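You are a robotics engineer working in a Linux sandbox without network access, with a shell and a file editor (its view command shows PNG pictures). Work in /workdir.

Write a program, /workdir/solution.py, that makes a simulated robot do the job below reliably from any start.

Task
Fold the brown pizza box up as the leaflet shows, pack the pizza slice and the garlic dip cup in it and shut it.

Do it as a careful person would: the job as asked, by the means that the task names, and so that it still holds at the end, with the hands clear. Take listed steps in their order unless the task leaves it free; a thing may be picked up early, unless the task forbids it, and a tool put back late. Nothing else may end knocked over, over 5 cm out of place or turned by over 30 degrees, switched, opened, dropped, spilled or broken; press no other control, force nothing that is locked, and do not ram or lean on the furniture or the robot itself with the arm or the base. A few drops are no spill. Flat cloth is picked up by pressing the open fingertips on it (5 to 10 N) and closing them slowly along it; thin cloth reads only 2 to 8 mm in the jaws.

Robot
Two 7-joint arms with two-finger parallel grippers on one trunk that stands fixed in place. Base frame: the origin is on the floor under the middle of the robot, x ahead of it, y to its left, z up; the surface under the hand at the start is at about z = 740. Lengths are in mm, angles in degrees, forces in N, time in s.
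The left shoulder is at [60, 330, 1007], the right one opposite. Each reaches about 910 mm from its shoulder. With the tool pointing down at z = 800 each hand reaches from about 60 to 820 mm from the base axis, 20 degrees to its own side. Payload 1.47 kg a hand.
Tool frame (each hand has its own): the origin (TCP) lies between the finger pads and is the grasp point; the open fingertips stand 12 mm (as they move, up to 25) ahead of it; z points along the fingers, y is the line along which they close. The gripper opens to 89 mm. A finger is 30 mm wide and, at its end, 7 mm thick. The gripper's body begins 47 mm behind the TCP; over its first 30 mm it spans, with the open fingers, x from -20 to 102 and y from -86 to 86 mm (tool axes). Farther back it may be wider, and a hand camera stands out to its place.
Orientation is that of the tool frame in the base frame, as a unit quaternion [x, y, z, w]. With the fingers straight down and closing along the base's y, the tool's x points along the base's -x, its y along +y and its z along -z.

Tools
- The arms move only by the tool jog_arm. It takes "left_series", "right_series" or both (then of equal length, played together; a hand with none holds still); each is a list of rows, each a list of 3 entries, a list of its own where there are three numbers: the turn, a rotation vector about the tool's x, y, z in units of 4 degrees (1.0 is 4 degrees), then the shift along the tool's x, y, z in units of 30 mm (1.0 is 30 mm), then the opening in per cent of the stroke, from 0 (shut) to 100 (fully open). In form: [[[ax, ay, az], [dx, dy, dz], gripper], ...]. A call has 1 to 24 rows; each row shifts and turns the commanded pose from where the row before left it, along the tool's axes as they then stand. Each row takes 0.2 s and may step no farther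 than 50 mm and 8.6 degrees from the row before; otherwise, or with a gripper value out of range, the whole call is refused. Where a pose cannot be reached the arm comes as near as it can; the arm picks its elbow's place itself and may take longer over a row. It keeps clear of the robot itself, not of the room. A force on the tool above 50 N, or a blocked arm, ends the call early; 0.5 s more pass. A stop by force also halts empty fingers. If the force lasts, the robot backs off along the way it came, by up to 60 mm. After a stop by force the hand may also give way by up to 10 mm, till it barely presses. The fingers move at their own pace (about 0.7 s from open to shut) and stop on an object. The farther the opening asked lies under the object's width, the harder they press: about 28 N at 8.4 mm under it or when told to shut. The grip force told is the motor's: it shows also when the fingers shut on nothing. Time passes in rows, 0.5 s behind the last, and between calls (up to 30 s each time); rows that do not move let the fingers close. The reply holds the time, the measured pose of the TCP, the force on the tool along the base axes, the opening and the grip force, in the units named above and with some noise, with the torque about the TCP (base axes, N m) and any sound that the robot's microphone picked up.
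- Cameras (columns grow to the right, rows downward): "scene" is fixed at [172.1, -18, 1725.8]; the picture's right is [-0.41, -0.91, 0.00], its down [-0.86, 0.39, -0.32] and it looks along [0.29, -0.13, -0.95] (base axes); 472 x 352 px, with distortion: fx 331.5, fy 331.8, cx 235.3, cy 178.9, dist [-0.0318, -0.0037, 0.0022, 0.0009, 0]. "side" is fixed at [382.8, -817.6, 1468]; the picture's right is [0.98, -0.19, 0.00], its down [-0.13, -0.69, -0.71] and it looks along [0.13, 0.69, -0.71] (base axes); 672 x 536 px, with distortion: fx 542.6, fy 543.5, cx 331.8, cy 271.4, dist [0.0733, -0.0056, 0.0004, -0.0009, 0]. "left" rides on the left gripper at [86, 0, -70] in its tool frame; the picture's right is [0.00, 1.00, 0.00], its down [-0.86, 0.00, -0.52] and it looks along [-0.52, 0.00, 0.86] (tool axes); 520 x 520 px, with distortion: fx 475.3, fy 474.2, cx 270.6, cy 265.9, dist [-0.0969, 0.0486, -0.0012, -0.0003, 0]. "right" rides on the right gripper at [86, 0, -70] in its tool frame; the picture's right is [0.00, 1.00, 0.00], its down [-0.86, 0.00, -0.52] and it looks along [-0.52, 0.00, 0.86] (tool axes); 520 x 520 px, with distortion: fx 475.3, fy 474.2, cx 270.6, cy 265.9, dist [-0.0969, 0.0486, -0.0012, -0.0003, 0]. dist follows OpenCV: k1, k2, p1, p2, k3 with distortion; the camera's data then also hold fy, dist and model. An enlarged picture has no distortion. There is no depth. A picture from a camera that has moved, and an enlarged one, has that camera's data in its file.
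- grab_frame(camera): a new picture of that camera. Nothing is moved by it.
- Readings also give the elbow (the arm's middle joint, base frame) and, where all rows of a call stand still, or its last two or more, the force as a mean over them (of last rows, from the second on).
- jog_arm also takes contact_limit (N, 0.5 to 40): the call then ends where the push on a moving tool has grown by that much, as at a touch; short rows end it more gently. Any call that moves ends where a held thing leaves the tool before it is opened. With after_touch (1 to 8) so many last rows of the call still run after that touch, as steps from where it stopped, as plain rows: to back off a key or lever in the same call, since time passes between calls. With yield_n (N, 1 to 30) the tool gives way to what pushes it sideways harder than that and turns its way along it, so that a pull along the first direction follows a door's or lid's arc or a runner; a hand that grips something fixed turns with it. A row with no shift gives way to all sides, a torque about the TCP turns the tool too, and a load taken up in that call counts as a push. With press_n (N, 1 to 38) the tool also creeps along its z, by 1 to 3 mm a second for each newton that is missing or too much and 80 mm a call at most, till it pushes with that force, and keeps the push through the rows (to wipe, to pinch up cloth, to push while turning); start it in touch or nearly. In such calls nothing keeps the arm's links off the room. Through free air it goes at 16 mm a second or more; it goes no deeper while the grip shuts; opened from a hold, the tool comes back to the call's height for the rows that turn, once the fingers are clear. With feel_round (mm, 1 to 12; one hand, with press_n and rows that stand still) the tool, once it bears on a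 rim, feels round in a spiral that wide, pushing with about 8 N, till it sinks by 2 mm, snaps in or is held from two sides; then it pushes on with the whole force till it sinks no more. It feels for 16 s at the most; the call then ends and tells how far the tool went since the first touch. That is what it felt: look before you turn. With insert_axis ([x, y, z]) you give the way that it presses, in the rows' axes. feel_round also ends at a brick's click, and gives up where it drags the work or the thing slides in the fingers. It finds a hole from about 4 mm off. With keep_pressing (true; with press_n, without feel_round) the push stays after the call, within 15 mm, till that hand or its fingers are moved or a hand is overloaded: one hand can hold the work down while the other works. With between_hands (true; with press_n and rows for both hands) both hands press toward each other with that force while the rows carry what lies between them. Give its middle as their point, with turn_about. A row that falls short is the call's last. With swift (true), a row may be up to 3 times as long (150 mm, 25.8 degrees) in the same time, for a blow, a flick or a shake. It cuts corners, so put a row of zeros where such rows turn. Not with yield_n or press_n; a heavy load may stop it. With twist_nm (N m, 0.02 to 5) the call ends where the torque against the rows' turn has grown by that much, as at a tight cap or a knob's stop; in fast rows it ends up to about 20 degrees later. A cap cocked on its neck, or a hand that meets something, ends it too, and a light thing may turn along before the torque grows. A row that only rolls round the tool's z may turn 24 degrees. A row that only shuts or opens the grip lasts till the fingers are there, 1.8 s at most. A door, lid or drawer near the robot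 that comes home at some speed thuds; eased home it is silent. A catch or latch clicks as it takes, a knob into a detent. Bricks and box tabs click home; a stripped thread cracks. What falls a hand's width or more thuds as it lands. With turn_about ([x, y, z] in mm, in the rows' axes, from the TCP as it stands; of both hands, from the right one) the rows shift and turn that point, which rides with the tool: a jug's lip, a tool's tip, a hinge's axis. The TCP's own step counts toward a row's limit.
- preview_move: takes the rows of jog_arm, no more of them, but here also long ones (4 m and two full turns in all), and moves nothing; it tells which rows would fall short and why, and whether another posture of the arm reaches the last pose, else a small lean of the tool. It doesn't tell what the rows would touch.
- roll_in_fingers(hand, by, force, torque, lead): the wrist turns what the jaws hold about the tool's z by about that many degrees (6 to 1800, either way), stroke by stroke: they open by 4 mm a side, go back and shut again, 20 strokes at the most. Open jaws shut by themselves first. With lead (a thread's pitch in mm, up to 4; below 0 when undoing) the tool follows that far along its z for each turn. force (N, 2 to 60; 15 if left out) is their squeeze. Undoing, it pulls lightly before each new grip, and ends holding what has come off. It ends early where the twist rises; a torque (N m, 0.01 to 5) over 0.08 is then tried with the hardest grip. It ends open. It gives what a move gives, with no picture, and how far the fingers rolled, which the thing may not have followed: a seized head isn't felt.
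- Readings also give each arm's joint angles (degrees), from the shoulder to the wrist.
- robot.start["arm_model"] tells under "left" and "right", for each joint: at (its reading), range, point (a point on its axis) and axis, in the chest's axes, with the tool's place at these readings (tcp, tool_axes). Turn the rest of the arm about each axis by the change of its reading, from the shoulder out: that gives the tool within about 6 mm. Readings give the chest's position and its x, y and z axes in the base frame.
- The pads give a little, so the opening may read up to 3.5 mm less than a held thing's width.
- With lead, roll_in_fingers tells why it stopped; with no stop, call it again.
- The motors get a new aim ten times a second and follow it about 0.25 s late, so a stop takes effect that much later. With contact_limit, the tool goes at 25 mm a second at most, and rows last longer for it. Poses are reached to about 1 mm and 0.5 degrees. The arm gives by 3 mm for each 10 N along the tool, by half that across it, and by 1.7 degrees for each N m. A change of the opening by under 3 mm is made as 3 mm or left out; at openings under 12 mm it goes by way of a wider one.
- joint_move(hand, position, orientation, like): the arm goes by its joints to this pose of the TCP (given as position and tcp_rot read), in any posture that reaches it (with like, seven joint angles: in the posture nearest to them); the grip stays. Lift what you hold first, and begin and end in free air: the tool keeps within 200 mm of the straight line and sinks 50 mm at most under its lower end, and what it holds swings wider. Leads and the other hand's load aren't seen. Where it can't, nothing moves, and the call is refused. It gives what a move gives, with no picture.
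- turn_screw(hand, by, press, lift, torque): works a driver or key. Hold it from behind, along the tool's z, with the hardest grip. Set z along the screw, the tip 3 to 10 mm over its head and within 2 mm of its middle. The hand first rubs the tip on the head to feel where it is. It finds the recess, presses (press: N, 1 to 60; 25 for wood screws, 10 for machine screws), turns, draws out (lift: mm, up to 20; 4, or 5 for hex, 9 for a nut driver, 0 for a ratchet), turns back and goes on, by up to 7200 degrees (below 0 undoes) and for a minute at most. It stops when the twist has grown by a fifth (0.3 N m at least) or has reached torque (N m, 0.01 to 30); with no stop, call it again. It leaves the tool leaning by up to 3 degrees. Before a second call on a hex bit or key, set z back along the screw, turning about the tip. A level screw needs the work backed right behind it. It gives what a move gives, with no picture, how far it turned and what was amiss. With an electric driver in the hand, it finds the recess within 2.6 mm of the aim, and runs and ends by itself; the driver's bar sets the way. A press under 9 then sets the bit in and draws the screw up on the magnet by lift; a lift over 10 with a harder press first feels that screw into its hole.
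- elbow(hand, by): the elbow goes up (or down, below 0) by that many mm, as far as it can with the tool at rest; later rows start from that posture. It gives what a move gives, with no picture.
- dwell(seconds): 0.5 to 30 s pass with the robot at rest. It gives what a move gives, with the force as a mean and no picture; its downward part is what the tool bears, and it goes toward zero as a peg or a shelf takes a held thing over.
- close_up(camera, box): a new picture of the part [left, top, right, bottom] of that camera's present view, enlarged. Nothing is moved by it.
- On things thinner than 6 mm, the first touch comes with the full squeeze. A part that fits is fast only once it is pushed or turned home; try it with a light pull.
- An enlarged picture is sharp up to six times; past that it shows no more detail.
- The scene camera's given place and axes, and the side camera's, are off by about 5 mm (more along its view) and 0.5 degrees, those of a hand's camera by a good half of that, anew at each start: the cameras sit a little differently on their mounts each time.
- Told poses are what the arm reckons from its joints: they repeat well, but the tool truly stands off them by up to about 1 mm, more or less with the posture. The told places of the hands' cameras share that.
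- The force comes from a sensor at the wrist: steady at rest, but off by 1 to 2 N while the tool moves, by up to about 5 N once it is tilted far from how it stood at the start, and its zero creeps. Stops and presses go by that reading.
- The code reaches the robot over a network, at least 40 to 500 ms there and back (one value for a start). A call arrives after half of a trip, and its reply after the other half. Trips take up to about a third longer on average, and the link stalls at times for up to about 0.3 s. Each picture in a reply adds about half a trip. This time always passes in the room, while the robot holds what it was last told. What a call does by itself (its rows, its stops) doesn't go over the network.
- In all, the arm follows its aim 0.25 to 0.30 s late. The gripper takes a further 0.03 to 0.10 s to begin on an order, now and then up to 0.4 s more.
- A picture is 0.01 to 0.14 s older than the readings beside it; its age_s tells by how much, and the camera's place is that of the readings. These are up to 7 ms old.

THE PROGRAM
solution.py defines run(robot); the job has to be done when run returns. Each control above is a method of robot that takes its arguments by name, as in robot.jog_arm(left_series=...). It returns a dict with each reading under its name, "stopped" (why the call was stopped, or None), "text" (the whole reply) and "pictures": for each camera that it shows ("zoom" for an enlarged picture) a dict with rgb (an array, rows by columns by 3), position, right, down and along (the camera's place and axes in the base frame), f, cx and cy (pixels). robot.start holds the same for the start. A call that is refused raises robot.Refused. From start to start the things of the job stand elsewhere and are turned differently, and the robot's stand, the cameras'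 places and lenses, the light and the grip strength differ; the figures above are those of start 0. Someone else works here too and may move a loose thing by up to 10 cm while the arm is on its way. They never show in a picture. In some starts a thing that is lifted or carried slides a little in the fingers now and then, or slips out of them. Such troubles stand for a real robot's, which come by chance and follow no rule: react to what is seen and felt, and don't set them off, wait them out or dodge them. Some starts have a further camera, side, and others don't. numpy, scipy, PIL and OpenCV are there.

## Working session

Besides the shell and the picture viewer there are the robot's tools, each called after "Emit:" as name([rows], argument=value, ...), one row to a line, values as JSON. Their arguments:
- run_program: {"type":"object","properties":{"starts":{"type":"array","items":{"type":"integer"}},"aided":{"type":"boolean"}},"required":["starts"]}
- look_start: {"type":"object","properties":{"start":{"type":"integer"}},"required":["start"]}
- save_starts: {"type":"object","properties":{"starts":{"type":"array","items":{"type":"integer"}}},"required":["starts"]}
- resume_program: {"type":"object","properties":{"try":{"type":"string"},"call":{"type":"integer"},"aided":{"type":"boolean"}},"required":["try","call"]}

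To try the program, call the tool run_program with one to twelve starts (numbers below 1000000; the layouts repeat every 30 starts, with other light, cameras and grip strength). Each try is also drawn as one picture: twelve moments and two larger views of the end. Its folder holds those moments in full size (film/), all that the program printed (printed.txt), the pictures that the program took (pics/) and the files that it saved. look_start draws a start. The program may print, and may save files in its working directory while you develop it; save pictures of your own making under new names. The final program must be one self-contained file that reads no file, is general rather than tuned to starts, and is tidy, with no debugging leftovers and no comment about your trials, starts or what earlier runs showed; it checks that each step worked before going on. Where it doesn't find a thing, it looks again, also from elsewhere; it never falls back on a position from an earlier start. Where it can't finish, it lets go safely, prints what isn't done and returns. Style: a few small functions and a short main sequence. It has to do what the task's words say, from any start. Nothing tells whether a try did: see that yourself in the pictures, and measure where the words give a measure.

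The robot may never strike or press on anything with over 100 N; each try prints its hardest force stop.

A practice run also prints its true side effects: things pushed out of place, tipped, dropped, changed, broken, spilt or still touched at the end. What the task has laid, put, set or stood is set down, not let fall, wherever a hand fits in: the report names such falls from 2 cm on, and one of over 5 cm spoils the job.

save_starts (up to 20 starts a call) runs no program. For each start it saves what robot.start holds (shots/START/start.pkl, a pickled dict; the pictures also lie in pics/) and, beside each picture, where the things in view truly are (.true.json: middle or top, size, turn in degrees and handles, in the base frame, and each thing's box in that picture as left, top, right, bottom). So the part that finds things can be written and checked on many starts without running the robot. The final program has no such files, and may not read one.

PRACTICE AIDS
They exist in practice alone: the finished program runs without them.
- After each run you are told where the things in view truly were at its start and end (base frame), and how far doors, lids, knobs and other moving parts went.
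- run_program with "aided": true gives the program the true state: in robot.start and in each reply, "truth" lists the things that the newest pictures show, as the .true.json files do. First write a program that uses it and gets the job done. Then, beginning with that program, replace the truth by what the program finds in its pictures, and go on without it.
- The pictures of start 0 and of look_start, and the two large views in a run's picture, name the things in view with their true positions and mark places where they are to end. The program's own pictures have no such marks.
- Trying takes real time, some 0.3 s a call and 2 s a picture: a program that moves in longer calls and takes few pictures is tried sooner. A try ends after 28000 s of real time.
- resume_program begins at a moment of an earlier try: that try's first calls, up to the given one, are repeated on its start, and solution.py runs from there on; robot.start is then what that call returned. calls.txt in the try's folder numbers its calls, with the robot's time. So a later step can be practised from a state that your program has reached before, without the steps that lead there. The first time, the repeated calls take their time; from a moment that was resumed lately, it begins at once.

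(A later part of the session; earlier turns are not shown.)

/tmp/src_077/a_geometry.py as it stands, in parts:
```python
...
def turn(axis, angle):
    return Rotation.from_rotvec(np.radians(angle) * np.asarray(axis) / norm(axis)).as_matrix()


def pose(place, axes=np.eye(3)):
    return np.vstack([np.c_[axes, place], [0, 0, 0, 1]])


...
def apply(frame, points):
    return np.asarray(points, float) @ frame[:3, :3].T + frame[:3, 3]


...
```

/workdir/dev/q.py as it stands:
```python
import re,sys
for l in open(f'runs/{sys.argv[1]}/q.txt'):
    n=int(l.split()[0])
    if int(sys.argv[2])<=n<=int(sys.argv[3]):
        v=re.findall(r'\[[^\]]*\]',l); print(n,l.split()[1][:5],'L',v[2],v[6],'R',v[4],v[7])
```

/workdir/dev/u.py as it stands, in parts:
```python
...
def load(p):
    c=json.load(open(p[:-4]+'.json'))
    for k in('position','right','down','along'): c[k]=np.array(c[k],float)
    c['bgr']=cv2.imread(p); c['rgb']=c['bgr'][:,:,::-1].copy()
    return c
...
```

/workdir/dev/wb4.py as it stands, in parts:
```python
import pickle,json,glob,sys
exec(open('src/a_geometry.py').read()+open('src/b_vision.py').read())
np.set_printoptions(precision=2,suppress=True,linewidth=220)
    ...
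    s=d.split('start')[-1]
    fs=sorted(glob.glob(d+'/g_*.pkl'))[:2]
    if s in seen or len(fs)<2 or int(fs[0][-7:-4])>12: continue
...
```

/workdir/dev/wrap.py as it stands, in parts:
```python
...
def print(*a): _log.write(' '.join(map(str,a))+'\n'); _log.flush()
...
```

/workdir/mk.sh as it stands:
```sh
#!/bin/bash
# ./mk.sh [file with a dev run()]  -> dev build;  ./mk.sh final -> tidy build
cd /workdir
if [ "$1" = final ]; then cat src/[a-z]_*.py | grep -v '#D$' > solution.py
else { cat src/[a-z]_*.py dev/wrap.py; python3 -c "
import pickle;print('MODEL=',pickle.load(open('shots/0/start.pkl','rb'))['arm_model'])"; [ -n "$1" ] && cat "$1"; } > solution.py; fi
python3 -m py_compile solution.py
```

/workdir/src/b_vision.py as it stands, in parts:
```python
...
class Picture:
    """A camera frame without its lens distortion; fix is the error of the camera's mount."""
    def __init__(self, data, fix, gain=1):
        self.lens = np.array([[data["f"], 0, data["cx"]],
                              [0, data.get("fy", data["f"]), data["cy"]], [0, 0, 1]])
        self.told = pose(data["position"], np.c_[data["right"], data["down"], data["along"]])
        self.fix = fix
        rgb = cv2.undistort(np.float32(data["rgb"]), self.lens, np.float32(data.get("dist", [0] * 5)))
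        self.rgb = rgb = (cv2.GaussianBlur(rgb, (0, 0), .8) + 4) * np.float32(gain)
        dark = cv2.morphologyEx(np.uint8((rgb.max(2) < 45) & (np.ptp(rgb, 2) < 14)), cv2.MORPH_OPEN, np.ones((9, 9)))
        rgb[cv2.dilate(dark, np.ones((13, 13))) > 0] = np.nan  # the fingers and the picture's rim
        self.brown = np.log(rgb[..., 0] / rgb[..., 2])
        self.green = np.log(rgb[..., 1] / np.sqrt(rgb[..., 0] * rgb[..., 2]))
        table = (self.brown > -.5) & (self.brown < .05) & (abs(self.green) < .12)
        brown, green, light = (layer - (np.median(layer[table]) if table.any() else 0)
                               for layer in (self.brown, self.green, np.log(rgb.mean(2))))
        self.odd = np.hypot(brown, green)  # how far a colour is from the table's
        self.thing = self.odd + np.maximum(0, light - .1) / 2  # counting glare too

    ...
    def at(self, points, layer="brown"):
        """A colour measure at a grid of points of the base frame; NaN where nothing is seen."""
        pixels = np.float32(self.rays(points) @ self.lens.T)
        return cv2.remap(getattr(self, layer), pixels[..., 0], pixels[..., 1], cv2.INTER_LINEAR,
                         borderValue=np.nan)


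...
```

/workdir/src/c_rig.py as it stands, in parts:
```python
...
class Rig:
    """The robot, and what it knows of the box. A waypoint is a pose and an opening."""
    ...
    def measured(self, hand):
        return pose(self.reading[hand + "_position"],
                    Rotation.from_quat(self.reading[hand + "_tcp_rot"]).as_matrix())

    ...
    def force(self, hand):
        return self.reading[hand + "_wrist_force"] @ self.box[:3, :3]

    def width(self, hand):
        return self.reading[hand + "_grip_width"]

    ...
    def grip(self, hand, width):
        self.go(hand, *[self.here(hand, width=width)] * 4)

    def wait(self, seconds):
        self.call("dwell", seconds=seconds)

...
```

```bash
cd /workdir; for s in 97 107 103 44; do echo "== $s"; cat runs/083_start$s/printed.txt | head -5; sed -n '/STEP 15/,/STEP 17/p' runs/083_start$s/log.txt | sed 's/ | .*//' | cut -c1-170; done; ls runs/083_start97 | grep -v '^g_\|^st_'
```

```text
== 97
STEP 15 pack the slice #356 t=722 at [ 442.4 -120. ] 4
locate 56  #358 t=724 box[-0.9 -0.5] yaw0.3
food #358 pizza slice - true(box)[217.9 434.2  10. ] yaw165 tilt0
   seen 0 
food #364 pizza slice  true(box)[217.9 434.2  10. ] yaw165 tilt0 err[0.7 0.5] -0.3
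grip 1.9   L p[217.5 434.2  24.9] e[ 0.1 -0.   0. ] F[-0.4 -0.8 -0.3] g44.8
over 1.6   L p[-32.5  -4.9 113.9] e[-0.5  1.1  0.5] F[ 0.1 -0.5 -0.5] g44.8
food #373 pizza slice - true(box)[-33.4  -6.4  99. ] yaw90 tilt0
down 2.1   L p[-32.2  -5.1  27.8] e[ 0.3 -0.2 -0.6] F[-0.2 -0.8  0.3] g44.8
locate 56  #378 t=764 box[-0.8 -0.5] yaw0.2
food #378 pizza slice - true(box)[-33.3  -6.4  13. ] yaw90 tilt0
   seen 249 [-29.5   0.9  22.6]
STEP 16 pack the cup #378 t=764 at [ 442.8 -119.5] 4
locate 56  #380 t=766 box[-0.7 -0.8] yaw0.3
food #380 dip cup - true(box)[ 43.5 384.2  12. ] yaw1 tilt0
   seen 0 
food #386 dip cup  true(box)[ 43.5 384.2  12. ] yaw1 tilt0 err[1. 1.] 85.0
grip 18.2  L p[ 45.6 384.9  27.5] e[ 1.  -0.3  0.5] F[-0.1 -0.7  0.5] g47.7
over 18.6  L p[ 35.8  -6.3 114.1] e[-0.2 -0.3 -0.5] F[-0.1 -0.7  0. ] g47.7
food #395 dip cup - true(box)[34.1 -6.  98. ] yaw33 tilt0
down 19.1  L p[36.6 -6.  30.3] e[0.7 0.4 0.7] F[ 0.4 -0.7  0.8] g47.7
locate 56  #400 t=806 box[-0.5 -0.7] yaw0.3
food #400 dip cup - true(box)[34.2 -6.  15. ] yaw33 tilt0
   seen 422 [35.  -6.  26.6]
STEP 17 shut the lid #400 t=806 at [ 442.4 -119.3] 4
== 107
STEP 15 pack the slice #355 t=703 at [ 467.  -121.1] 2
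locate 56  #357 t=705 box[-0.1 -0.6] yaw-0.3
food #357 pizza slice - true(box)[ 83.  329.4  10. ] yaw131 tilt0
   seen 0 
food #363 pizza slice  true(box)[ 83.  329.4  10. ] yaw131 tilt0 err[0.5 0.5] -0.5
grip 3.6   L p[ 84.1 329.4  27.7] e[ 0.5 -0.5  1.9] F[ 0.7 -0.7  2.9] g45.9
down 0.1   L p[ 52.6 282.8  43.6] e[0. 0. 0.] F[-0.1 -0.5  0.6] g43.5
pack the slice: stopped in row 9 (left hand): the held thing left the tool; the commanded pose is now the measured one
TROUBLE    #373 t=735 box[-0.1 -0.6] yaw-0.3
survey 80  #385 t=753 box[-0.8  0.5] yaw-0.3
locate 56  #387 t=759 box[-0.5 -0.8] yaw-0.2
food #387 pizza slice - true(box)[ 63.4 301.9  10. ] yaw124 tilt0
   seen 0 
food #393 pizza slice  true(box)[ 63.4 301.9  10. ] yaw124 tilt0 err[ 0.6 -0.3] 0.2
grip 3.0   L p[ 64.3 301.5  26.7] e[ 0.3 -0.1  0.9] F[ 0.4 -0.7  2.2] g44.9
over 2.8   L p[-32.6  -5.7 113.5] e[-0.6  0.3  0.1] F[-0.2 -0.2  0.1] g44.9
food #401 pizza slice - true(box)[-32.7  -4.6  97. ] yaw90 tilt0
down 2.4   L p[-32.1  -5.3  29.1] e[0. 0. 0.] F[ 0.5 -0.6  0.8] g44.9
locate 56  #406 t=793 box[-0.2 -0.5] yaw-0.2
food #406 pizza slice - true(box)[-31.4  -4.3  13. ] yaw90 tilt0
   seen 247 [-29.5   2.6  22.6]
STEP 16 pack the cup #406 t=793 at [ 467.2 -120.5] 2
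locate 56  #408 t=794 box[-0.1 -0.5] yaw-0.3
food #408 dip cup - true(box)[-80.4 320.9  12. ] yaw132 tilt0
   seen 0 
food #414 dip cup  true(box)[-80.4 320.9  12. ] yaw132 tilt0 err[0.6 0.8] 72.6
grip 17.7  L p[-79.7 321.5  27.5] e[ 0.1 -0.2  0.5] F[ 0.1 -0.4  1.1] g47.6
over 17.5  L p[ 35.4  -5.9 113.3] e[-0.6  0.1 -1.3] F[-0.2 -0.3  0.3] g47.6
food #422 dip cup - true(box)[35.7 -5.9 99. ] yaw177 tilt1
down 18.1  L p[36.1 -5.8 30.3] e[0.7 0.2 0.7] F[ 0.1 -0.1  0.1] g47.6
locate 56  #427 t=830 box[ 0.2 -0.8] yaw-0.3
food #427 dip cup - true(box)[36.  -6.2 15. ] yaw177 tilt0
   seen 413 [36.  -5.8 26.6]
STEP 17 shut the lid #427 t=830 at [ 466.8 -120.2] 2
== 103
STEP 15 pack the slice #362 t=707 at [ 454.2 -120.4] 0
locate 56  #364 t=708 box[ 0.8 -0.3] yaw0.1
food #364 pizza slice - true(box)[ 39.3 278.8  10. ] yaw2 tilt0
   seen 0 
food #370 pizza slice  true(box)[ 39.3 278.8  10. ] yaw2 tilt0 err[-2.  -0.5] 0.6
grip 0.1   L p[ 37.1 277.5  26.2] e[-0.2 -0.8  0.4] F[0.4 0.  0.3] g44.3
pack the slice: the pizza slice is not between the fingers
TROUBLE    #376 t=726 box[ 0.8 -0.3] yaw0.1
survey 53  #388 t=746 box[-0.8  0.9] yaw0.6
locate 56  #390 t=752 box[ 0.1 -0.3] yaw0.0
food #390 pizza slice - true(box)[119.  282.7  10. ] yaw0 tilt0
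   seen 0 
food #396 pizza slice  true(box)[119.  282.7  10. ] yaw0 tilt0 err[-2.  0.] 0.0
grip 4.7   L p[117.4 282.5  26.9] e[ 0.4 -0.2  1.1] F[ 1.  -0.8  3.1] g45.9
over 3.8   L p[-30.   -6.  112.8] e[ 2.  -0.  -0.6] F[ 0.8  0.1 -0.6] g45.6
food #405 pizza slice - true(box)[-29.9  -8.3  96. ] yaw90 tilt0
down 4.4   L p[-30.9  -5.5  30. ] e[-0.9  0.5  1.6] F[0.6 0.2 0.6] g45.6
locate 56  #410 t=789 box[ 2.  -0.1] yaw0.1
food #410 pizza slice - true(box)[-29.   -7.2  13. ] yaw90 tilt0
   seen 251 [-27.7  -8.4  22.6]
STEP 16 pack the cup #410 t=789 at [ 452.  -120.9] -0
locate 41  #412 t=791 box[ 1.2 -0.5] yaw0.1
food #412 dip cup - true(box)[-19.1 183.5  12. ] yaw165 tilt0
   seen 0 
food #418 dip cup  true(box)[-19.1 183.5  12. ] yaw165 tilt0 err[-1.  0.] 60.0
grip 18.1  L p[-20.4 184.1  27.3] e[-0.3  0.6  0.3] F[0.5 0.  0.6] g47.2
over 18.0  L p[ 36.   -5.3 115.1] e[0.  0.7 0.5] F[0.4 0.  0.2] g47.2
food #426 dip cup - true(box)[ 37.2  -5.4 100. ] yaw41 tilt0
down 17.8  L p[35.3 -5.6 30.3] e[-0.7 -0.3  0.7] F[0.4 0.2 1.8] g47.2
locate 56  #431 t=830 box[ 1.1 -0.1] yaw0.1
food #431 dip cup - true(box)[37.2 -5.  15. ] yaw41 tilt0
   seen 423 [36.  -5.  26.6]
STEP 17 shut the lid #431 t=830 at [ 452.9 -120.9] -0
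== 44
STEP 15 pack the slice #332 t=636 at [ 464.7 -110.5] 4
locate 56  #334 t=638 box[0.3 0.6] yaw-0.5
food #334 pizza slice - true(box)[220.6 425.5  10. ] yaw81 tilt0
   seen 0 
food #340 pizza slice  true(box)[220.6 425.5  10. ] yaw81 tilt0 err[0.4 0.1] 0.6
grip 5.1   L p[221.4 426.1  26. ] e[0.4 0.5 0.2] F[1.2 0.3 2.2] g45.6
over 4.8   L p[-32.9  -5.2 110.3] e[-0.9  0.8 -3.1] F[-0.1  0.4 -1.1] g45.1
food #349 pizza slice - true(box)[-32.3  -5.8  95. ] yaw89 tilt0
down 4.8   L p[-32.7  -4.9  29.1] e[0.1 0.3 0.7] F[-0.3  0.1 -0.1] g45.1
locate 56  #354 t=676 box[0.2 0.3] yaw-0.5
food #354 pizza slice - true(box)[-32.4  -6.1  13. ] yaw90 tilt0
   seen 265 [-30.3  -8.8  22.6]
STEP 16 pack the cup #354 t=676 at [ 464.8 -110.3] 4
locate 56  #356 t=678 box[0.5 0.4] yaw-0.5
food #356 dip cup - true(box)[-54.3 360.8  12. ] yaw39 tilt0
   seen 0 
food #362 dip cup  true(box)[-54.3 360.8  12. ] yaw39 tilt0 err[0. 1.] 46.0
grip 18.1  L p[-54.1 361.4  27.7] e[ 0.1 -0.4  0.7] F[0.  0.3 0.1] g47.3
down 0.4   L p[36.4 90.3 47.5] e[0. 0. 0.] F[-0.4  0.5  0.3] g43.1
pack the cup: stopped in row 21 (left hand): the held thing left the tool; the commanded pose is now the measured one
TROUBLE    #372 t=708 box[ 0.4 -0.6] yaw-0.5
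survey 54  #384 t=726 box[-0.2  2.7] yaw-0.0
locate 51  #386 t=732 box[0.3 0.4] yaw-0.3
food #386 dip cup - true(box)[ 37.7 124.   12. ] yaw81 tilt0
   seen 0 
food #392 dip cup  true(box)[ 37.7 124.   12. ] yaw81 tilt0 err[1. 0.] 5.0
RESIST     L p[ 40.6 121.2  58.9] e[0. 0. 0.] F[0.5 0.9 1. ] g69.7
pack the cup: something resists the left hand
TROUBLE    #396 t=745 box[12.8  5.5] yaw-2.3
survey 76  #408 t=763 box[-0.8  1.7] yaw0.7
locate 42  #410 t=769 box[ 0.  -0.2] yaw0.3
food #410 dip cup - true(box)[ 32.9 130.6  12. ] yaw80 tilt0
   seen 0 
food #416 dip cup  true(box)[ 32.9 130.6  12. ] yaw80 tilt0 err[ 0.5 -0.5] -40.0
grip 18.6  L p[ 32.7 129.8  26.4] e[-0.6 -0.2 -0.6] F[0.  0.5 0.1] g47.6
over 18.6  L p[ 34.8  -6.1 113.1] e[-1.2 -0.1 -1.5] F[ 0.2  0.7 -0.6] g47.6
food #425 dip cup - true(box)[34.7 -6.  99. ] yaw140 tilt0
down 18.7  L p[34.9 -5.6 29.3] e[0. 0. 0.] F[0.1 0.3 0. ] g47.6
locate 56  #430 t=805 box[-0.2  0.2] yaw0.3
food #430 dip cup - true(box)[34.5 -4.7 15. ] yaw140 tilt0
   seen 410 [34.  -5.6 26.6]
STEP 17 shut the lid #430 t=805 at [ 471.2 -118.1] 5
calls.txt
film
film.png
log.txt
map_10.png
map_4.png
pics
printed.txt
q.txt
solution.py
```

```bash
cd /workdir; for d in runs/07[147]_* runs/083_*; do echo -n "$d "; grep "^grip\|^over" $d/log.txt | sed -E 's/ +L p.* g([0-9.]+) .*/@\1/' | tr '\n' ' '; echo; done; python3 - <<'E'
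import json
for s in (97,107,34,82,44,102,103,109,0,1,2):
    t=json.load(open(f'/workdir/shots/{s}/pics/000_scene.true.json'))
    if isinstance(t,dict): t=t['things']
    print(s,[(x['name'],x['size']) for x in t if 'slice' in x['name'] or 'cup' in x['name']])
E
```

```text
runs/071_start0 
runs/071_start10 
runs/071_start16 grip 6.1@44.5 over 6.4@44.5 grip 18.9@47.5 over 18.6@47.5 
runs/071_start21 grip 5.8@44.9 over 5.0@44.6 grip 6.2@47.5 over 6.1@47.5 
runs/071_start28 
runs/071_start7 grip 6.2@44.4 over 6.6@44.0 grip 17.6@47.6 over 17.8@47.6 
runs/074_start0 grip 6.3@44.4 over 6.0@44.4 grip 17.5@47.2 over 18.1@47.2 
runs/074_start10 grip 7.2@44.1 over 6.8@44.1 grip 17.8@47.6 over 17.8@47.6 
runs/074_start14 
runs/074_start20 grip 6.8@43.6 over 6.2@43.6 grip 17.9@47.2 over 18.1@47.2 
runs/074_start26 grip 6.9@43.9 over 5.8@43.7 grip 17.4@47.5 over 17.9@47.5 
runs/074_start28 grip 6.6@45.5 over 6.0@45.2 grip 0.0@43.5 over 0.0@43.5 grip 17.1@47.2 over 18.0@47.2 
runs/077_start31 grip 4.4@45.9 over 3.7@45.9 grip 17.6@47.5 over 17.5@47.5 
runs/077_start33 grip 4.6@46.0 over 3.9@45.6 grip 18.4@47.2 over 17.8@47.2 
runs/077_start34 
runs/077_start35 grip 4.9@45.5 over 4.8@45.5 grip 18.2@47.2 over 18.3@47.2 
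runs/077_start36 grip 4.2@45.6 over 4.0@45.6 grip 18.3@47.2 over 18.4@47.2 
runs/077_start38 grip 5.4@45.6 over 4.4@45.2 grip 6.1@47.1 over 5.8@47.1 
runs/077_start39 grip 5.0@45.6 over 4.4@45.1 grip 17.8@47.5 over 18.8@47.5 
runs/077_start41 grip 4.2@46.0 over 4.3@45.6 grip 17.8@47.2 over 17.6@47.2 
runs/083_start102 grip 4.7@46.0 over 4.5@45.6 grip 17.9@47.2 over 18.0@47.2 
runs/083_start103 grip 0.1@44.3 grip 4.7@45.9 over 3.8@45.6 grip 18.1@47.2 over 18.0@47.2 
runs/083_start107 grip 3.6@45.9 grip 3.0@44.9 over 2.8@44.9 grip 17.7@47.6 over 17.5@47.6 
runs/083_start109 grip 4.2@45.7 over 3.5@45.7 grip 18.2@47.2 over 18.6@47.2 
runs/083_start34 grip 4.0@46.1 over 3.6@45.5 grip 5.3@47.6 over 5.1@47.6 
runs/083_start44 grip 5.1@45.6 over 4.8@45.1 grip 18.1@47.3 grip 18.6@47.6 over 18.6@47.6 
runs/083_start82 grip 4.5@46.5 over 4.3@45.9 grip 17.7@47.7 over 18.4@47.7 
runs/083_start97 grip 1.9@44.8 over 1.6@44.8 grip 18.2@47.7 over 18.6@47.7 
97 [('pizza slice', [54.0, 110.0, 20.0]), ('garlic dip cup', [48.0, 48.0, 24.0])]
107 [('pizza slice', [54.0, 110.0, 20.0]), ('garlic dip cup', [48.0, 48.0, 24.0])]
34 [('pizza slice', [54.0, 110.0, 20.0]), ('garlic dip cup', [48.0, 48.0, 24.0])]
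82 [('pizza slice', [54.0, 110.0, 20.0]), ('garlic dip cup', [48.0, 48.0, 24.0])]
44 [('pizza slice', [54.0, 110.0, 20.0]), ('garlic dip cup', [48.0, 48.0, 24.0])]
102 [('pizza slice', [54.0, 110.0, 20.0]), ('garlic dip cup', [48.0, 48.0, 24.0])]
103 [('pizza slice', [54.0, 110.0, 20.0]), ('garlic dip cup', [48.0, 48.0, 24.0])]
109 [('pizza slice', [54.0, 110.0, 20.0]), ('garlic dip cup', [48.0, 48.0, 24.0])]
0 [('pizza slice', [54.0, 110.0, 20.0]), ('garlic dip cup', [48.0, 48.0, 24.0])]
1 [('pizza slice', [54.0, 110.0, 20.0]), ('garlic dip cup', [48.0, 48.0, 24.0])]
2 [('pizza slice', [54.0, 110.0, 20.0]), ('garlic dip cup', [48.0, 48.0, 24.0])]
```

```bash
cd /workdir; ls runs/083_start97/g_3[5-9]*.png runs/083_start107/g_3[5-9]*.png runs/083_start107/g_40*.png | tr '\n' ' '; python3 - <<'E'
import cv2,numpy as np
f=['083_start97/g_364','083_start97/g_366','083_start97/g_373','083_start97/g_378','083_start107/g_365','083_start107/g_393','083_start107/g_401','083_start107/g_406']
im=[cv2.imread(f'/workdir/runs/{x}.png') for x in f]
im=[cv2.putText(cv2.resize(cv2.convertScaleAbs(i,alpha=1.3),(400,400)),x[9:],(4,16),0,.55,(0,255,255),1) if i is not None else np.zeros((400,400,3),'u1') for i,x in zip(im,f)]
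cv2.imwrite('/workdir/pics/m.png',np.vstack([np.hstack(im[:4]),np.hstack(im[4:])]))
E
sed -n '365,373p' runs/083_start97/calls.txt | cut -c1-200; python3 dev/q.py runs/083_start97 364 372
```

```text
runs/083_start107/g_350.png runs/083_start107/g_357.png runs/083_start107/g_361.png runs/083_start107/g_363.png runs/083_start107/g_365.png runs/083_start107/g_384.png runs/083_start107/g_385.png runs/083_start107/g_387.png runs/083_start107/g_391.png runs/083_start107/g_393.png runs/083_start107/g_395.png runs/083_start107/g_401.png runs/083_start107/g_406.png runs/083_start107/g_408.png runs/083_start97/g_352.png runs/083_start97/g_358.png runs/083_start97/g_362.png runs/083_start97/g_364.png runs/083_start97/g_366.png runs/083_start97/g_373.png runs/083_start97/g_378.png runs/083_start97/g_380.png runs/083_start97/g_384.png runs/083_start97/g_386.png runs/083_start97/g_388.png runs/083_start97/g_395.png 365 736.6 s jog_arm
366 736.8 s grab_frame
367 738.4 s jog_arm
368 740.3 s jog_arm
369 742.8 s jog_arm
370 744.0 s dwell
371 750.4 s jog_arm
372 753.2 s jog_arm
373 753.5 s grab_frameTraceback (most recent call last):
  File "/workdir/dev/q.py", line 2, in <module>
    for l in open(f'runs/{sys.argv[1]}/q.txt'):
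             ~~~~^^^^^^^^^^^^^^^^^^^^^^^^^^^^^
FileNotFoundError: [Errno 2] No such file or directory: 'runs/runs/083_start97/q.txt'
```

View /workdir/pics/m.png

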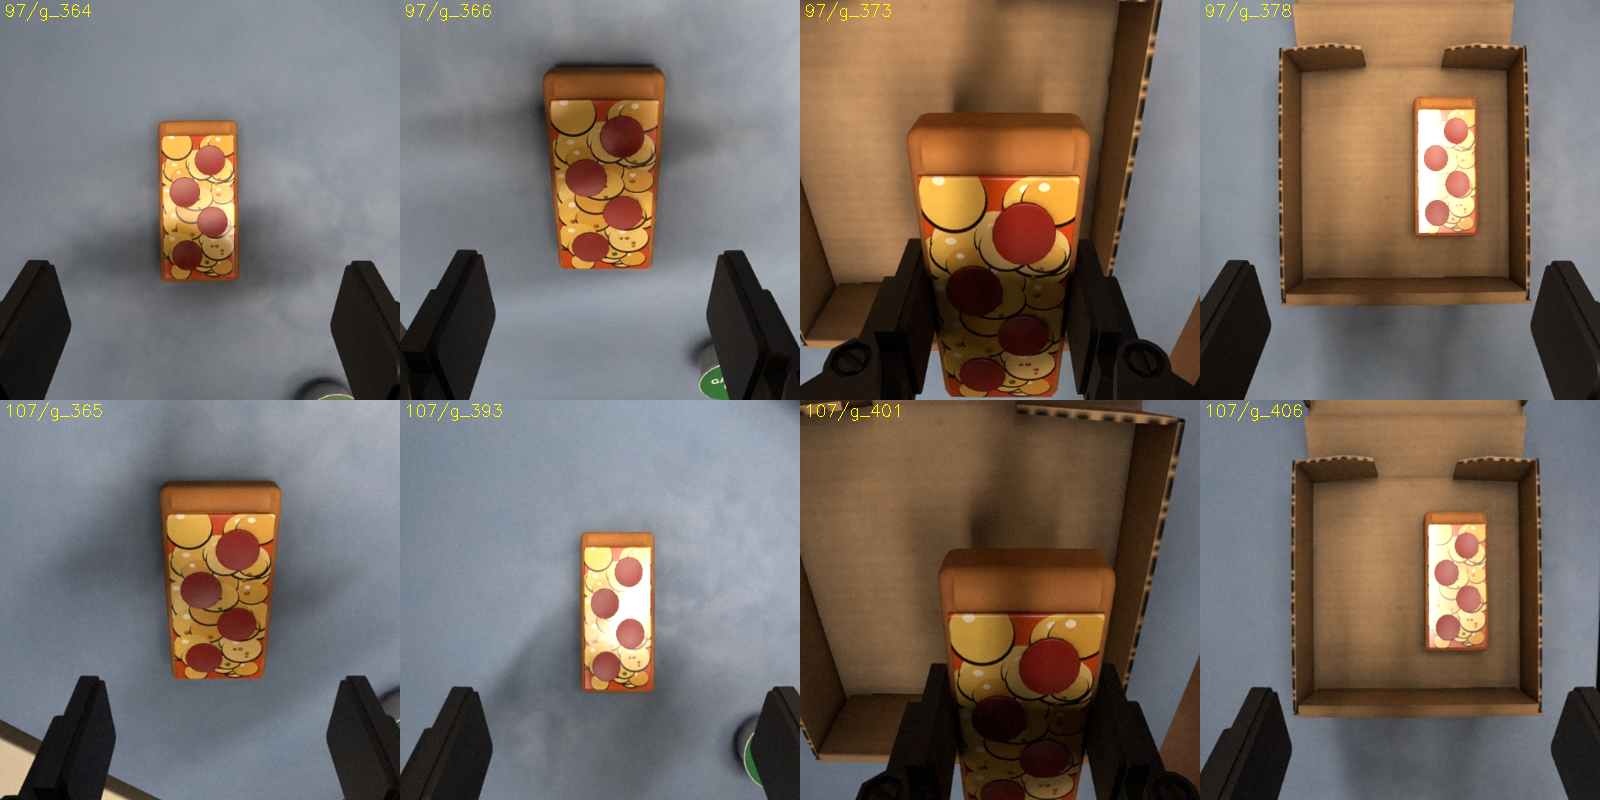

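```bash
cd /workdir; python3 dev/q.py 083_start97 364 372; python3 - <<'E'
import pickle,glob
for x in ['083_start97/g_364','083_start97/g_373','083_start97/g_378','083_start107/g_365','083_start107/g_393','083_start107/g_401','083_start102/g_341','083_start102/g_348']:
    try: g=pickle.load(open(f'/workdir/runs/{x}.pkl','rb'))
    except Exception as e: print(e); continue
    print(x,[t for t in g['truth'] if 'slice' in t['name']])
E
cat > dev/sw.py <<'E'
import pickle,json,glob,sys,re
exec(open('src/a_geometry.py').read()+open('src/b_vision.py').read())
np.set_printoptions(precision=1,suppress=True,linewidth=220)
for d in sys.argv[1:]:
    o=[]
    for f in sorted(glob.glob(d+'/g_*.pkl')):
        g=pickle.load(open(f,'rb'))
        t=[t for t in g['truth'] if 'slice' in t['name']]
        if not t or g['cam']!='left' or g['pic']['position'][2]>1060 or int(f[-7:-4])<300 or t[0]['centre'][2]>760: continue
        t=t[0]; im=cv2.imread(f[:-3]+'png')[:,:,::-1]
        P=Picture(dict(g['pic'],rgb=im),g['fix']['left'],g.get('gain',{}).get('left',1))
        F=pose(np.add(t['centre'],[0,0,10]),turn(Z,t['yaw']))
        G=np.stack(np.meshgrid(np.arange(-40,40,.25),np.arange(-70,70,.25),[0]),-1)[:,:,0]
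        r=P.at(apply(F,G),'rgb')
        if np.isnan(r[...,0]).mean()>.02: continue
        o.append(cv2.putText(np.uint8(np.clip(np.nan_to_num(r[::2,::2,::-1]),0,255)).copy(),d[-3:]+' '+f[-7:-4],(2,12),0,.4,(0,255,255),1))
    globals().setdefault('A',[]).append(np.hstack((o+[0*o[0]]*9)[:9]))
cv2.imwrite('pics/m.png',np.vstack(A))
E
python3 dev/sw.py runs/083_start97 runs/083_start107 runs/083_start102
```

```text
364 grab_ L [595.3, 332.5, 897.1] [-0.3, -0.2, 0.3] R [467.2, -488.0, 965.7] [0.8, -0.3, 0.9]
365 jog_a L [633.1, 329.2, 844.5] [0.0, -0.6, 0.1] R [467.2, -487.8, 965.6] [0.8, -0.5, 1.2]
366 grab_ L [633.1, 329.2, 844.5] [0.0, -0.6, 0.1] R [467.2, -487.8, 965.6] [0.8, -0.5, 1.2]
367 jog_a L [632.5, 328.5, 793.6] [-0.2, -0.6, -0.1] R [467.3, -487.8, 965.7] [0.8, -0.3, 1.0]
368 jog_a L [631.7, 328.1, 765.6] [-0.4, -0.8, 0.7] R [467.3, -487.8, 965.7] [0.8, -0.5, 0.9]
369 jog_a L [631.5, 328.0, 764.9] [-0.7, -0.7, -0.8] R [467.3, -487.8, 965.7] [0.9, -0.5, 0.9]
370 dwell L [631.6, 328.0, 764.9] [-0.3, -0.8, -0.3] R [467.3, -487.8, 965.7] [0.9, -0.4, 0.9]
371 jog_a L [412.0, 53.7, 853.1] [-0.1, -0.5, -0.3] R [467.3, -487.8, 965.7] [0.8, -0.3, 1.1]
372 jog_a L [410.8, -126.4, 853.9] [0.1, -0.5, -0.5] R [467.3, -487.8, 965.7] [0.9, -0.2, 1.2]
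083_start97/g_364 [{'name': 'pizza slice', 'centre': [632.0, 328.0, 750.0], 'size': [54.0, 110.0, 20.0], 'yaw': -101.0, 'tilt': 0, 'foot_top_z': [740.0, 760.0]}]
083_start97/g_373 [{'name': 'pizza slice', 'centre': [410.0, -128.0, 839.0], 'size': [54.0, 110.0, 20.0], 'yaw': -176.0, 'tilt': 0, 'foot_top_z': [828.0, 849.0]}]
083_start97/g_378 [{'name': 'pizza slice', 'centre': [410.0, -128.0, 753.0], 'size': [54.0, 110.0, 20.0], 'yaw': -176.0, 'tilt': 0, 'foot_top_z': [743.0, 763.0]}]
083_start107/g_365 [{'name': 'pizza slice', 'centre': [537.0, 212.0, 750.0], 'size': [54.0, 110.0, 20.0], 'yaw': -137.0, 'tilt': 0, 'foot_top_z': [740.0, 760.0]}]
083_start107/g_393 [{'name': 'pizza slice', 'centre': [519.0, 184.0, 750.0], 'size': [54.0, 110.0, 20.0], 'yaw': -144.0, 'tilt': 0, 'foot_top_z': [740.0, 760.0]}]
083_start107/g_401 [{'name': 'pizza slice', 'centre': [435.0, -126.0, 837.0], 'size': [54.0, 110.0, 20.0], 'yaw': -178.0, 'tilt': 0, 'foot_top_z': [827.0, 847.0]}]
083_start102/g_341 [{'name': 'pizza slice', 'centre': [573.0, 193.0, 750.0], 'size': [54.0, 110.0, 20.0], 'yaw': -77.0, 'tilt': 0, 'foot_top_z': [740.0, 760.0]}]
083_start102/g_348 [{'name': 'pizza slice', 'centre': [423.0, -127.0, 836.0], 'size': [54.0, 110.0, 20.0], 'yaw': 178.0, 'tilt': 0, 'foot_top_z': [825.0, 846.0]}]
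```

View /workdir/pics/m.png

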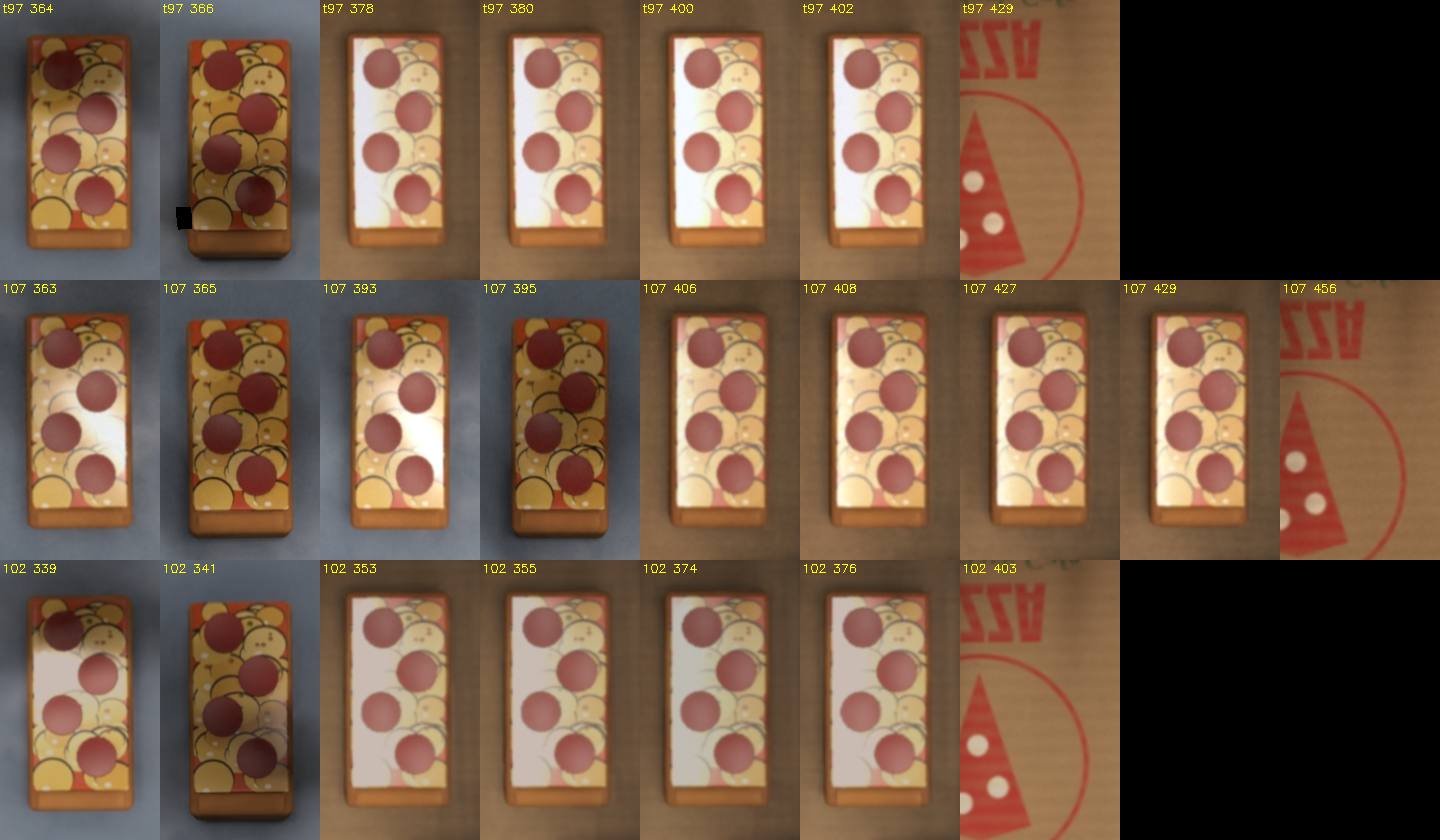

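```bash
cd /workdir; cat > dev/t4.py <<'E'

def run(robot):
    rig=Rig(robot); h='left'
    def rd(tag): print(tag, rig.width(h), rig.reading['left_grip_force'], rig.force(h), rig.reading['time_s'])
    rig.aim[h]=(rig.measured(h),74)
    for W in (50,50,48,48,48,48,48,48,46,46,46,46,46,46,44,44,44,44,44,44,44,44,48):
        rig.grip(h,W); rd(f'W{W}'); rig.wait(.5); rd('   ')
        rig.grip(h,74)
E
./mk.sh dev/t4.py
```

```text
(no output)
```

Emit:
resume_program(try="083_start97", call=368)

```text
start 97: the program ran to its end; ended at 859 s after 69 calls; force stops 0; side effects: pizza slice broken; picture: runs/084_start97/film.png
truly, at the start (base frame, mm): brown pizza box middle [405.0, 31.0, 741.0], turned -154.0 degrees; pizza slice middle [632.0, 328.0, 750.0], turned -101.0 degrees; brown pizza box inside top [406.0, 29.0, 743.0], turned -154.0 degrees; garlic dip cup middle [461.0, 267.0, 752.0], turned -85.0 degrees; brown pizza box back wall middle [455.0, -74.0, 741.0], turned to -0.0 degrees (shut 90.0, open 0.0); brown pizza box right side middle [305.0, -17.0, 741.0], turned to 0.0 degrees (shut 90.0, open 0.0); brown pizza box right back ear middle [355.0, -121.0, 741.0], turned to 0.0 degrees (shut 90.0, open 0.0); brown pizza box left side middle [505.0, 78.0, 741.0], turned to 0.0 degrees (shut 90.0, open 0.0); brown pizza box left back ear middle [554.0, -26.0, 741.0], turned to 0.0 degrees (shut 90.0, open 0.0); brown pizza box front wall middle [355.0, 135.0, 741.0], turned to -0.0 degrees (shut 90.0, open 0.0); brown pizza box right front ear middle [255.0, 89.0, 741.0], turned to -0.0 degrees (shut 90.0, open 0.0); brown pizza box lid middle [503.0, -174.0, 741.0], turned to 0.0 degrees (shut 90.0, open 0.0); brown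 pizza box wall top middle [343.0, 160.0, 741.0], turned to -0.0 degrees (shut 90.0, open 0.0); brown pizza box right lid wing middle [413.0, -220.0, 741.0], turned to 0.0 degrees (shut 90.0, open 0.0); brown pizza box inner wall middle [332.0, 184.0, 741.0], turned to 0.0 degrees (shut 90.0, open 0.0); brown pizza box left front ear middle [454.0, 184.0, 741.0], turned to -0.0 degrees (shut 90.0, open 0.0)
truly, at the end (base frame, mm): brown pizza box middle [442.0, -120.0, 741.0], turned -176.0 degrees; pizza slice middle [637.0, 326.0, 750.0], turned -101.0 degrees; brown pizza box inside top [442.0, -121.0, 743.0], turned -176.0 degrees; garlic dip cup middle [461.0, 267.0, 752.0], turned -85.0 degrees; brown pizza box lid flap middle [462.0, -406.0, 861.0], turned to 68.1 degrees (shut 90.0, open 0.0); brown pizza box lid middle [457.0, -331.0, 803.0], turned to -1.1 degrees (shut 90.0, open 0.0); brown pizza box right lid wing middle [376.0, -331.0, 821.0], turned to 95.8 degrees (shut 90.0, open 0.0); brown pizza box left lid wing middle [537.0, -319.0, 821.0], turned to 93.6 degrees (shut 90.0, open 0.0); brown pizza box back wall middle [450.0, -232.0, 753.0], turned to 27.8 degrees (shut 90.0, open 0.0); brown pizza box left back ear middle [508.0, -206.0, 766.0], turned to 85.2 degrees (shut 90.0, open 0.0); brown pizza box right back ear middle [389.0, -213.0, 765.0], turned to 86.5 degrees (shut 90.0, open 0.0); brown pizza box left front ear middle [493.0, -27.0, 766.0], turned to 89.6 degrees (shut 90.0, open 0.0); brown pizza box front wall middle [435.0, -28.0, 766.0], turned to 89.5 degrees (shut 90.0, open 0.0); brown pizza box wall top middle [436.0, -31.0, 790.0], turned to 80.9 degrees (shut 90.0, open 0.0); brown pizza box inner wall middle [436.0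, -35.0, 767.0], turned to 98.1 degrees (shut 90.0, open 0.0); brown pizza box right side middle [356.0, -126.0, 766.0], turned to 90.8 degrees (shut 90.0, open 0.0)
truly, parts that move: brown pizza box back wall turns from 90 (shut) to 0 (open) degrees: -0 at the start, -0.2 to 86.3 on the way, 27.8 at the end; brown pizza box right side turns from 90 (shut) to 0 (open) degrees: 0 at the start, 0 to 156.5 on the way, 90.8 at the end; brown pizza box right back ear turns from 90 (shut) to 0 (open) degrees: 0 at the start, -64.6 to 152.3 on the way, 86.5 at the end; brown pizza box left side turns from 90 (shut) to 0 (open) degrees: 0 at the start, 0 to 149 on the way, 89.8 at the end; brown pizza box left back ear turns from 90 (shut) to 0 (open) degrees: 0 at the start, -36.9 to 150.1 on the way, 85.2 at the end; brown pizza box front wall turns from 90 (shut) to 0 (open) degrees: -0 at the start, -0.1 to 90.6 on the way, 89.5 at the end; brown pizza box right front ear turns from 90 (shut) to 0 (open) degrees: -0 at the start, -64.6 to 144.7 on the way, 89.6 at the end; brown pizza box lid turns from 90 (shut) to 0 (open) degrees: 0 at the start, -1.3 to 5 on the way, -1.1 at the end
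```

```bash
cd /workdir; d=$(ls -d runs/* | tail -1); echo $d; cat $d/log.txt | paste - -
```

```text
runs/084_start97
W50 49.6 1.7 [-0.1 -1.2  1.7] 742.1	    49.6 1.9 [ 0.  -0.9  2.2] 743.4
W50 49.2 1.9 [ 0.2 -0.4  2.6] 747.3	    49.2 2.0 [ 0.7 -0.1  2.6] 748.6
W48 48.1 2.3 [-0.9 -0.3  3. ] 752.5	    48.1 2.3 [-0.7 -0.6  2.8] 753.9
W48 48.8 2.0 [ 0.  -0.3  2.3] 757.4	    48.8 2.3 [0.5 0.  2.5] 758.7
W48 48.8 1.8 [ 0.3 -0.4  1.9] 762.6	    48.8 1.8 [ 0.3 -0.5  2.4] 763.9
W48 48.8 1.8 [ 0.3 -0.3  1.9] 767.7	    48.8 2.5 [ 0.5 -0.1  2. ] 769.0
W48 48.8 2.0 [ 0.4 -1.   1.5] 772.7	    48.8 1.7 [ 0.5 -0.8  2.3] 774.0
W48 47.4 3.8 [ 0.4 -0.8  2.4] 777.7	    47.4 3.2 [ 0.7 -0.8  2.7] 779.0
W46 47.4 3.1 [ 0.5 -0.7  1.9] 782.8	    47.4 2.8 [ 0.9 -0.4  2.1] 784.1
W46 46.6 3.6 [-0.4 -0.2  2.7] 788.0	    46.6 3.1 [-0.3 -0.4  2.8] 789.2
W46 47.4 3.0 [ 0.6 -0.3  2.6] 793.0	    47.4 2.9 [ 0.1 -0.3  2.4] 794.3
W46 48.8 6.8 [-0.6 -0.6  1.5] 798.7	    47.4 2.9 [-0.7 -0.6  1. ] 800.0
W46 47.4 3.4 [ 0.1 -0.6  2.7] 804.1	    47.4 2.4 [-0.1 -0.6  3.1] 805.4
W46 47.4 3.0 [ 0.1 -0.3  2.5] 809.2	    47.4 2.7 [ 0.2 -0.4  2.4] 810.5
W44 45.9 9.4 [-0.1 -0.6 -0.1] 814.5	    44.8 5.4 [ 0.1 -0.1  0.3] 815.8
W44 45.9 3.9 [ 0.3 -0.6  0.8] 819.6	    44.4 2.7 [-0.2 -0.7  0.8] 820.8
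W44 44.8 1.6 [ 0.  -0.4 -0.5] 824.7	    44.8 2.0 [ 0.  -0.3 -0.2] 826.0
W44 44.8 1.8 [-0.1 -0.7  2. ] 830.0	    44.8 2.1 [ 0.  -0.6  2. ] 831.3
W44 44.8 2.6 [ 0.1 -0.8  1.5] 835.1	    44.8 2.0 [ 0.5 -0.9  1.9] 836.3
W44 44.4 2.5 [-0.1 -0.3  2.2] 840.3	    44.4 1.9 [ 0.  -0.4  2.2] 841.6
W44 44.4 1.9 [ 0.5 -0.5  2.1] 845.8	    44.4 2.1 [ 0.9 -0.2  2.5] 847.1
W44 44.8 4.7 [-1.1 -0.6  1.1] 850.9	    44.0 2.8 [-0.9 -0.6  0.8] 852.1
W48 48.5 1.9 [-0.7 -0.6  0.3] 856.2	    48.5 0.3 [-0.4 -0.6  0.6] 857.5
```

```bash
cd /workdir; cat > dev/t4.py <<'E'

def run(robot):
    rig=Rig(robot); h='left'
    rig.aim[h]=(rig.measured(h),74)
    for k in range(45):
        o=''
        for W in (56,53,50,47):
            rig.grip(h,W); o+=f" {rig.width(h)}:{rig.reading['left_grip_force']}"
        rig.wait(.5+.07*(k%7)); o+=f" | {rig.width(h)}:{rig.reading['left_grip_force']}"
        print(o)
        rig.grip(h,62)
E
./mk.sh dev/t4.py
```

```text
(no output)
```

Emit:
resume_program(try="083_start97", call=368)

```text
start 97: the program ran to its end; ended at 1190 s after 270 calls; force stops 0; side effects: none; picture: runs/085_start97/film.png
truly, at the start (base frame, mm): brown pizza box middle [405.0, 31.0, 741.0], turned -154.0 degrees; pizza slice middle [632.0, 328.0, 750.0], turned -101.0 degrees; brown pizza box inside top [406.0, 29.0, 743.0], turned -154.0 degrees; garlic dip cup middle [461.0, 267.0, 752.0], turned -85.0 degrees; brown pizza box back wall middle [455.0, -74.0, 741.0], turned to -0.0 degrees (shut 90.0, open 0.0); brown pizza box right side middle [305.0, -17.0, 741.0], turned to 0.0 degrees (shut 90.0, open 0.0); brown pizza box right back ear middle [355.0, -121.0, 741.0], turned to 0.0 degrees (shut 90.0, open 0.0); brown pizza box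 left side middle [505.0, 78.0, 741.0], turned to 0.0 degrees (shut 90.0, open 0.0); brown pizza box left back ear middle [554.0, -26.0, 741.0], turned to 0.0 degrees (shut 90.0, open 0.0); brown pizza box front wall middle [355.0, 135.0, 741.0], turned to -0.0 degrees (shut 90.0, open 0.0); brown pizza box right front ear middle [255.0, 89.0, 741.0], turned to -0.0 degrees (shut 90.0, open 0.0); brown pizza box lid middle [503.0, -174.0, 741.0], turned to 0.0 degrees (shut 90.0, open 0.0); brown pizza box wall top middle [343.0, 160.0, 741.0], turned to -0.0 degrees (shut 90.0, open 0.0); brown pizza box right lid wing middle [413.0, -220.0, 741.0], turned to 0.0 degrees (shut 90.0, open 0.0); brown pizza box inner wall middle [332.0, 184.0, 741.0], turned to 0.0 degrees (shut 90.0, open 0.0); brown pizza box left front ear middle [454.0, 184.0, 741.0], turned to -0.0 degrees (shut 90.0, open 0.0)
truly, at the end (base frame, mm): brown pizza box middle [442.0, -120.0, 741.0], turned -176.0 degrees; pizza slice middle [648.0, 324.0, 750.0], turned -101.0 degrees; brown pizza box inside top [442.0, -121.0, 743.0], turned -176.0 degrees; garlic dip cup middle [461.0, 267.0, 752.0], turned -85.0 degrees; brown pizza box lid flap middle [462.0, -406.0, 861.0], turned to 68.1 degrees (shut 90.0, open 0.0); brown pizza box lid middle [457.0, -331.0, 803.0], turned to -1.1 degrees (shut 90.0, open 0.0); brown pizza box right lid wing middle [376.0, -331.0, 821.0], turned to 95.8 degrees (shut 90.0, open 0.0); brown pizza box left lid wing middle [537.0, -319.0, 821.0], turned to 93.6 degrees (shut 90.0, open 0.0); brown pizza box back wall middle [450.0, -232.0, 753.0], turned to 27.8 degrees (shut 90.0, open 0.0); brown pizza box left back ear middle [508.0, -206.0, 766.0],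 turned to 85.2 degrees (shut 90.0, open 0.0); brown pizza box right back ear middle [389.0, -213.0, 765.0], turned to 86.5 degrees (shut 90.0, open 0.0); brown pizza box front wall middle [435.0, -28.0, 766.0], turned to 89.5 degrees (shut 90.0, open 0.0); brown pizza box wall top middle [436.0, -31.0, 790.0], turned to 80.9 degrees (shut 90.0, open 0.0); brown pizza box inner wall middle [436.0, -35.0, 767.0], turned to 98.1 degrees (shut 90.0, open 0.0); brown pizza box right side middle [356.0, -126.0, 766.0], turned to 90.8 degrees (shut 90.0, open 0.0); brown pizza box left side middle [528.0, -114.0, 766.0], turned to 89.8 degrees (shut 90.0, open 0.0)
truly, parts that move: brown pizza box back wall turns from 90 (shut) to 0 (open) degrees: -0 at the start, -0 to 27.8 on the way, 27.8 at the end; brown pizza box right side turns from 90 (shut) to 0 (open) degrees: 0 at the start, 0 to 90.8 on the way, 90.8 at the end; brown pizza box right back ear turns from 90 (shut) to 0 (open) degrees: 0 at the start, 0 to 86.5 on the way, 86.5 at the end; brown pizza box left side turns from 90 (shut) to 0 (open) degrees: 0 at the start, 0 to 89.8 on the way, 89.8 at the end; brown pizza box left back ear turns from 90 (shut) to 0 (open) degrees: 0 at the start, 0 to 85.2 on the way, 85.2 at the end; brown pizza box front wall turns from 90 (shut) to 0 (open) degrees: -0 at the start, -0 to 89.5 on the way, 89.5 at the end; brown pizza box right front ear turns from 90 (shut) to 0 (open) degrees: -0 at the start, -0 to -0 on the way, -0 at the end; brown pizza box lid turns from 90 (shut) to 0 (open) degrees: 0 at the start, -1.1 to 0 on the way, -1.1 at the end
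```

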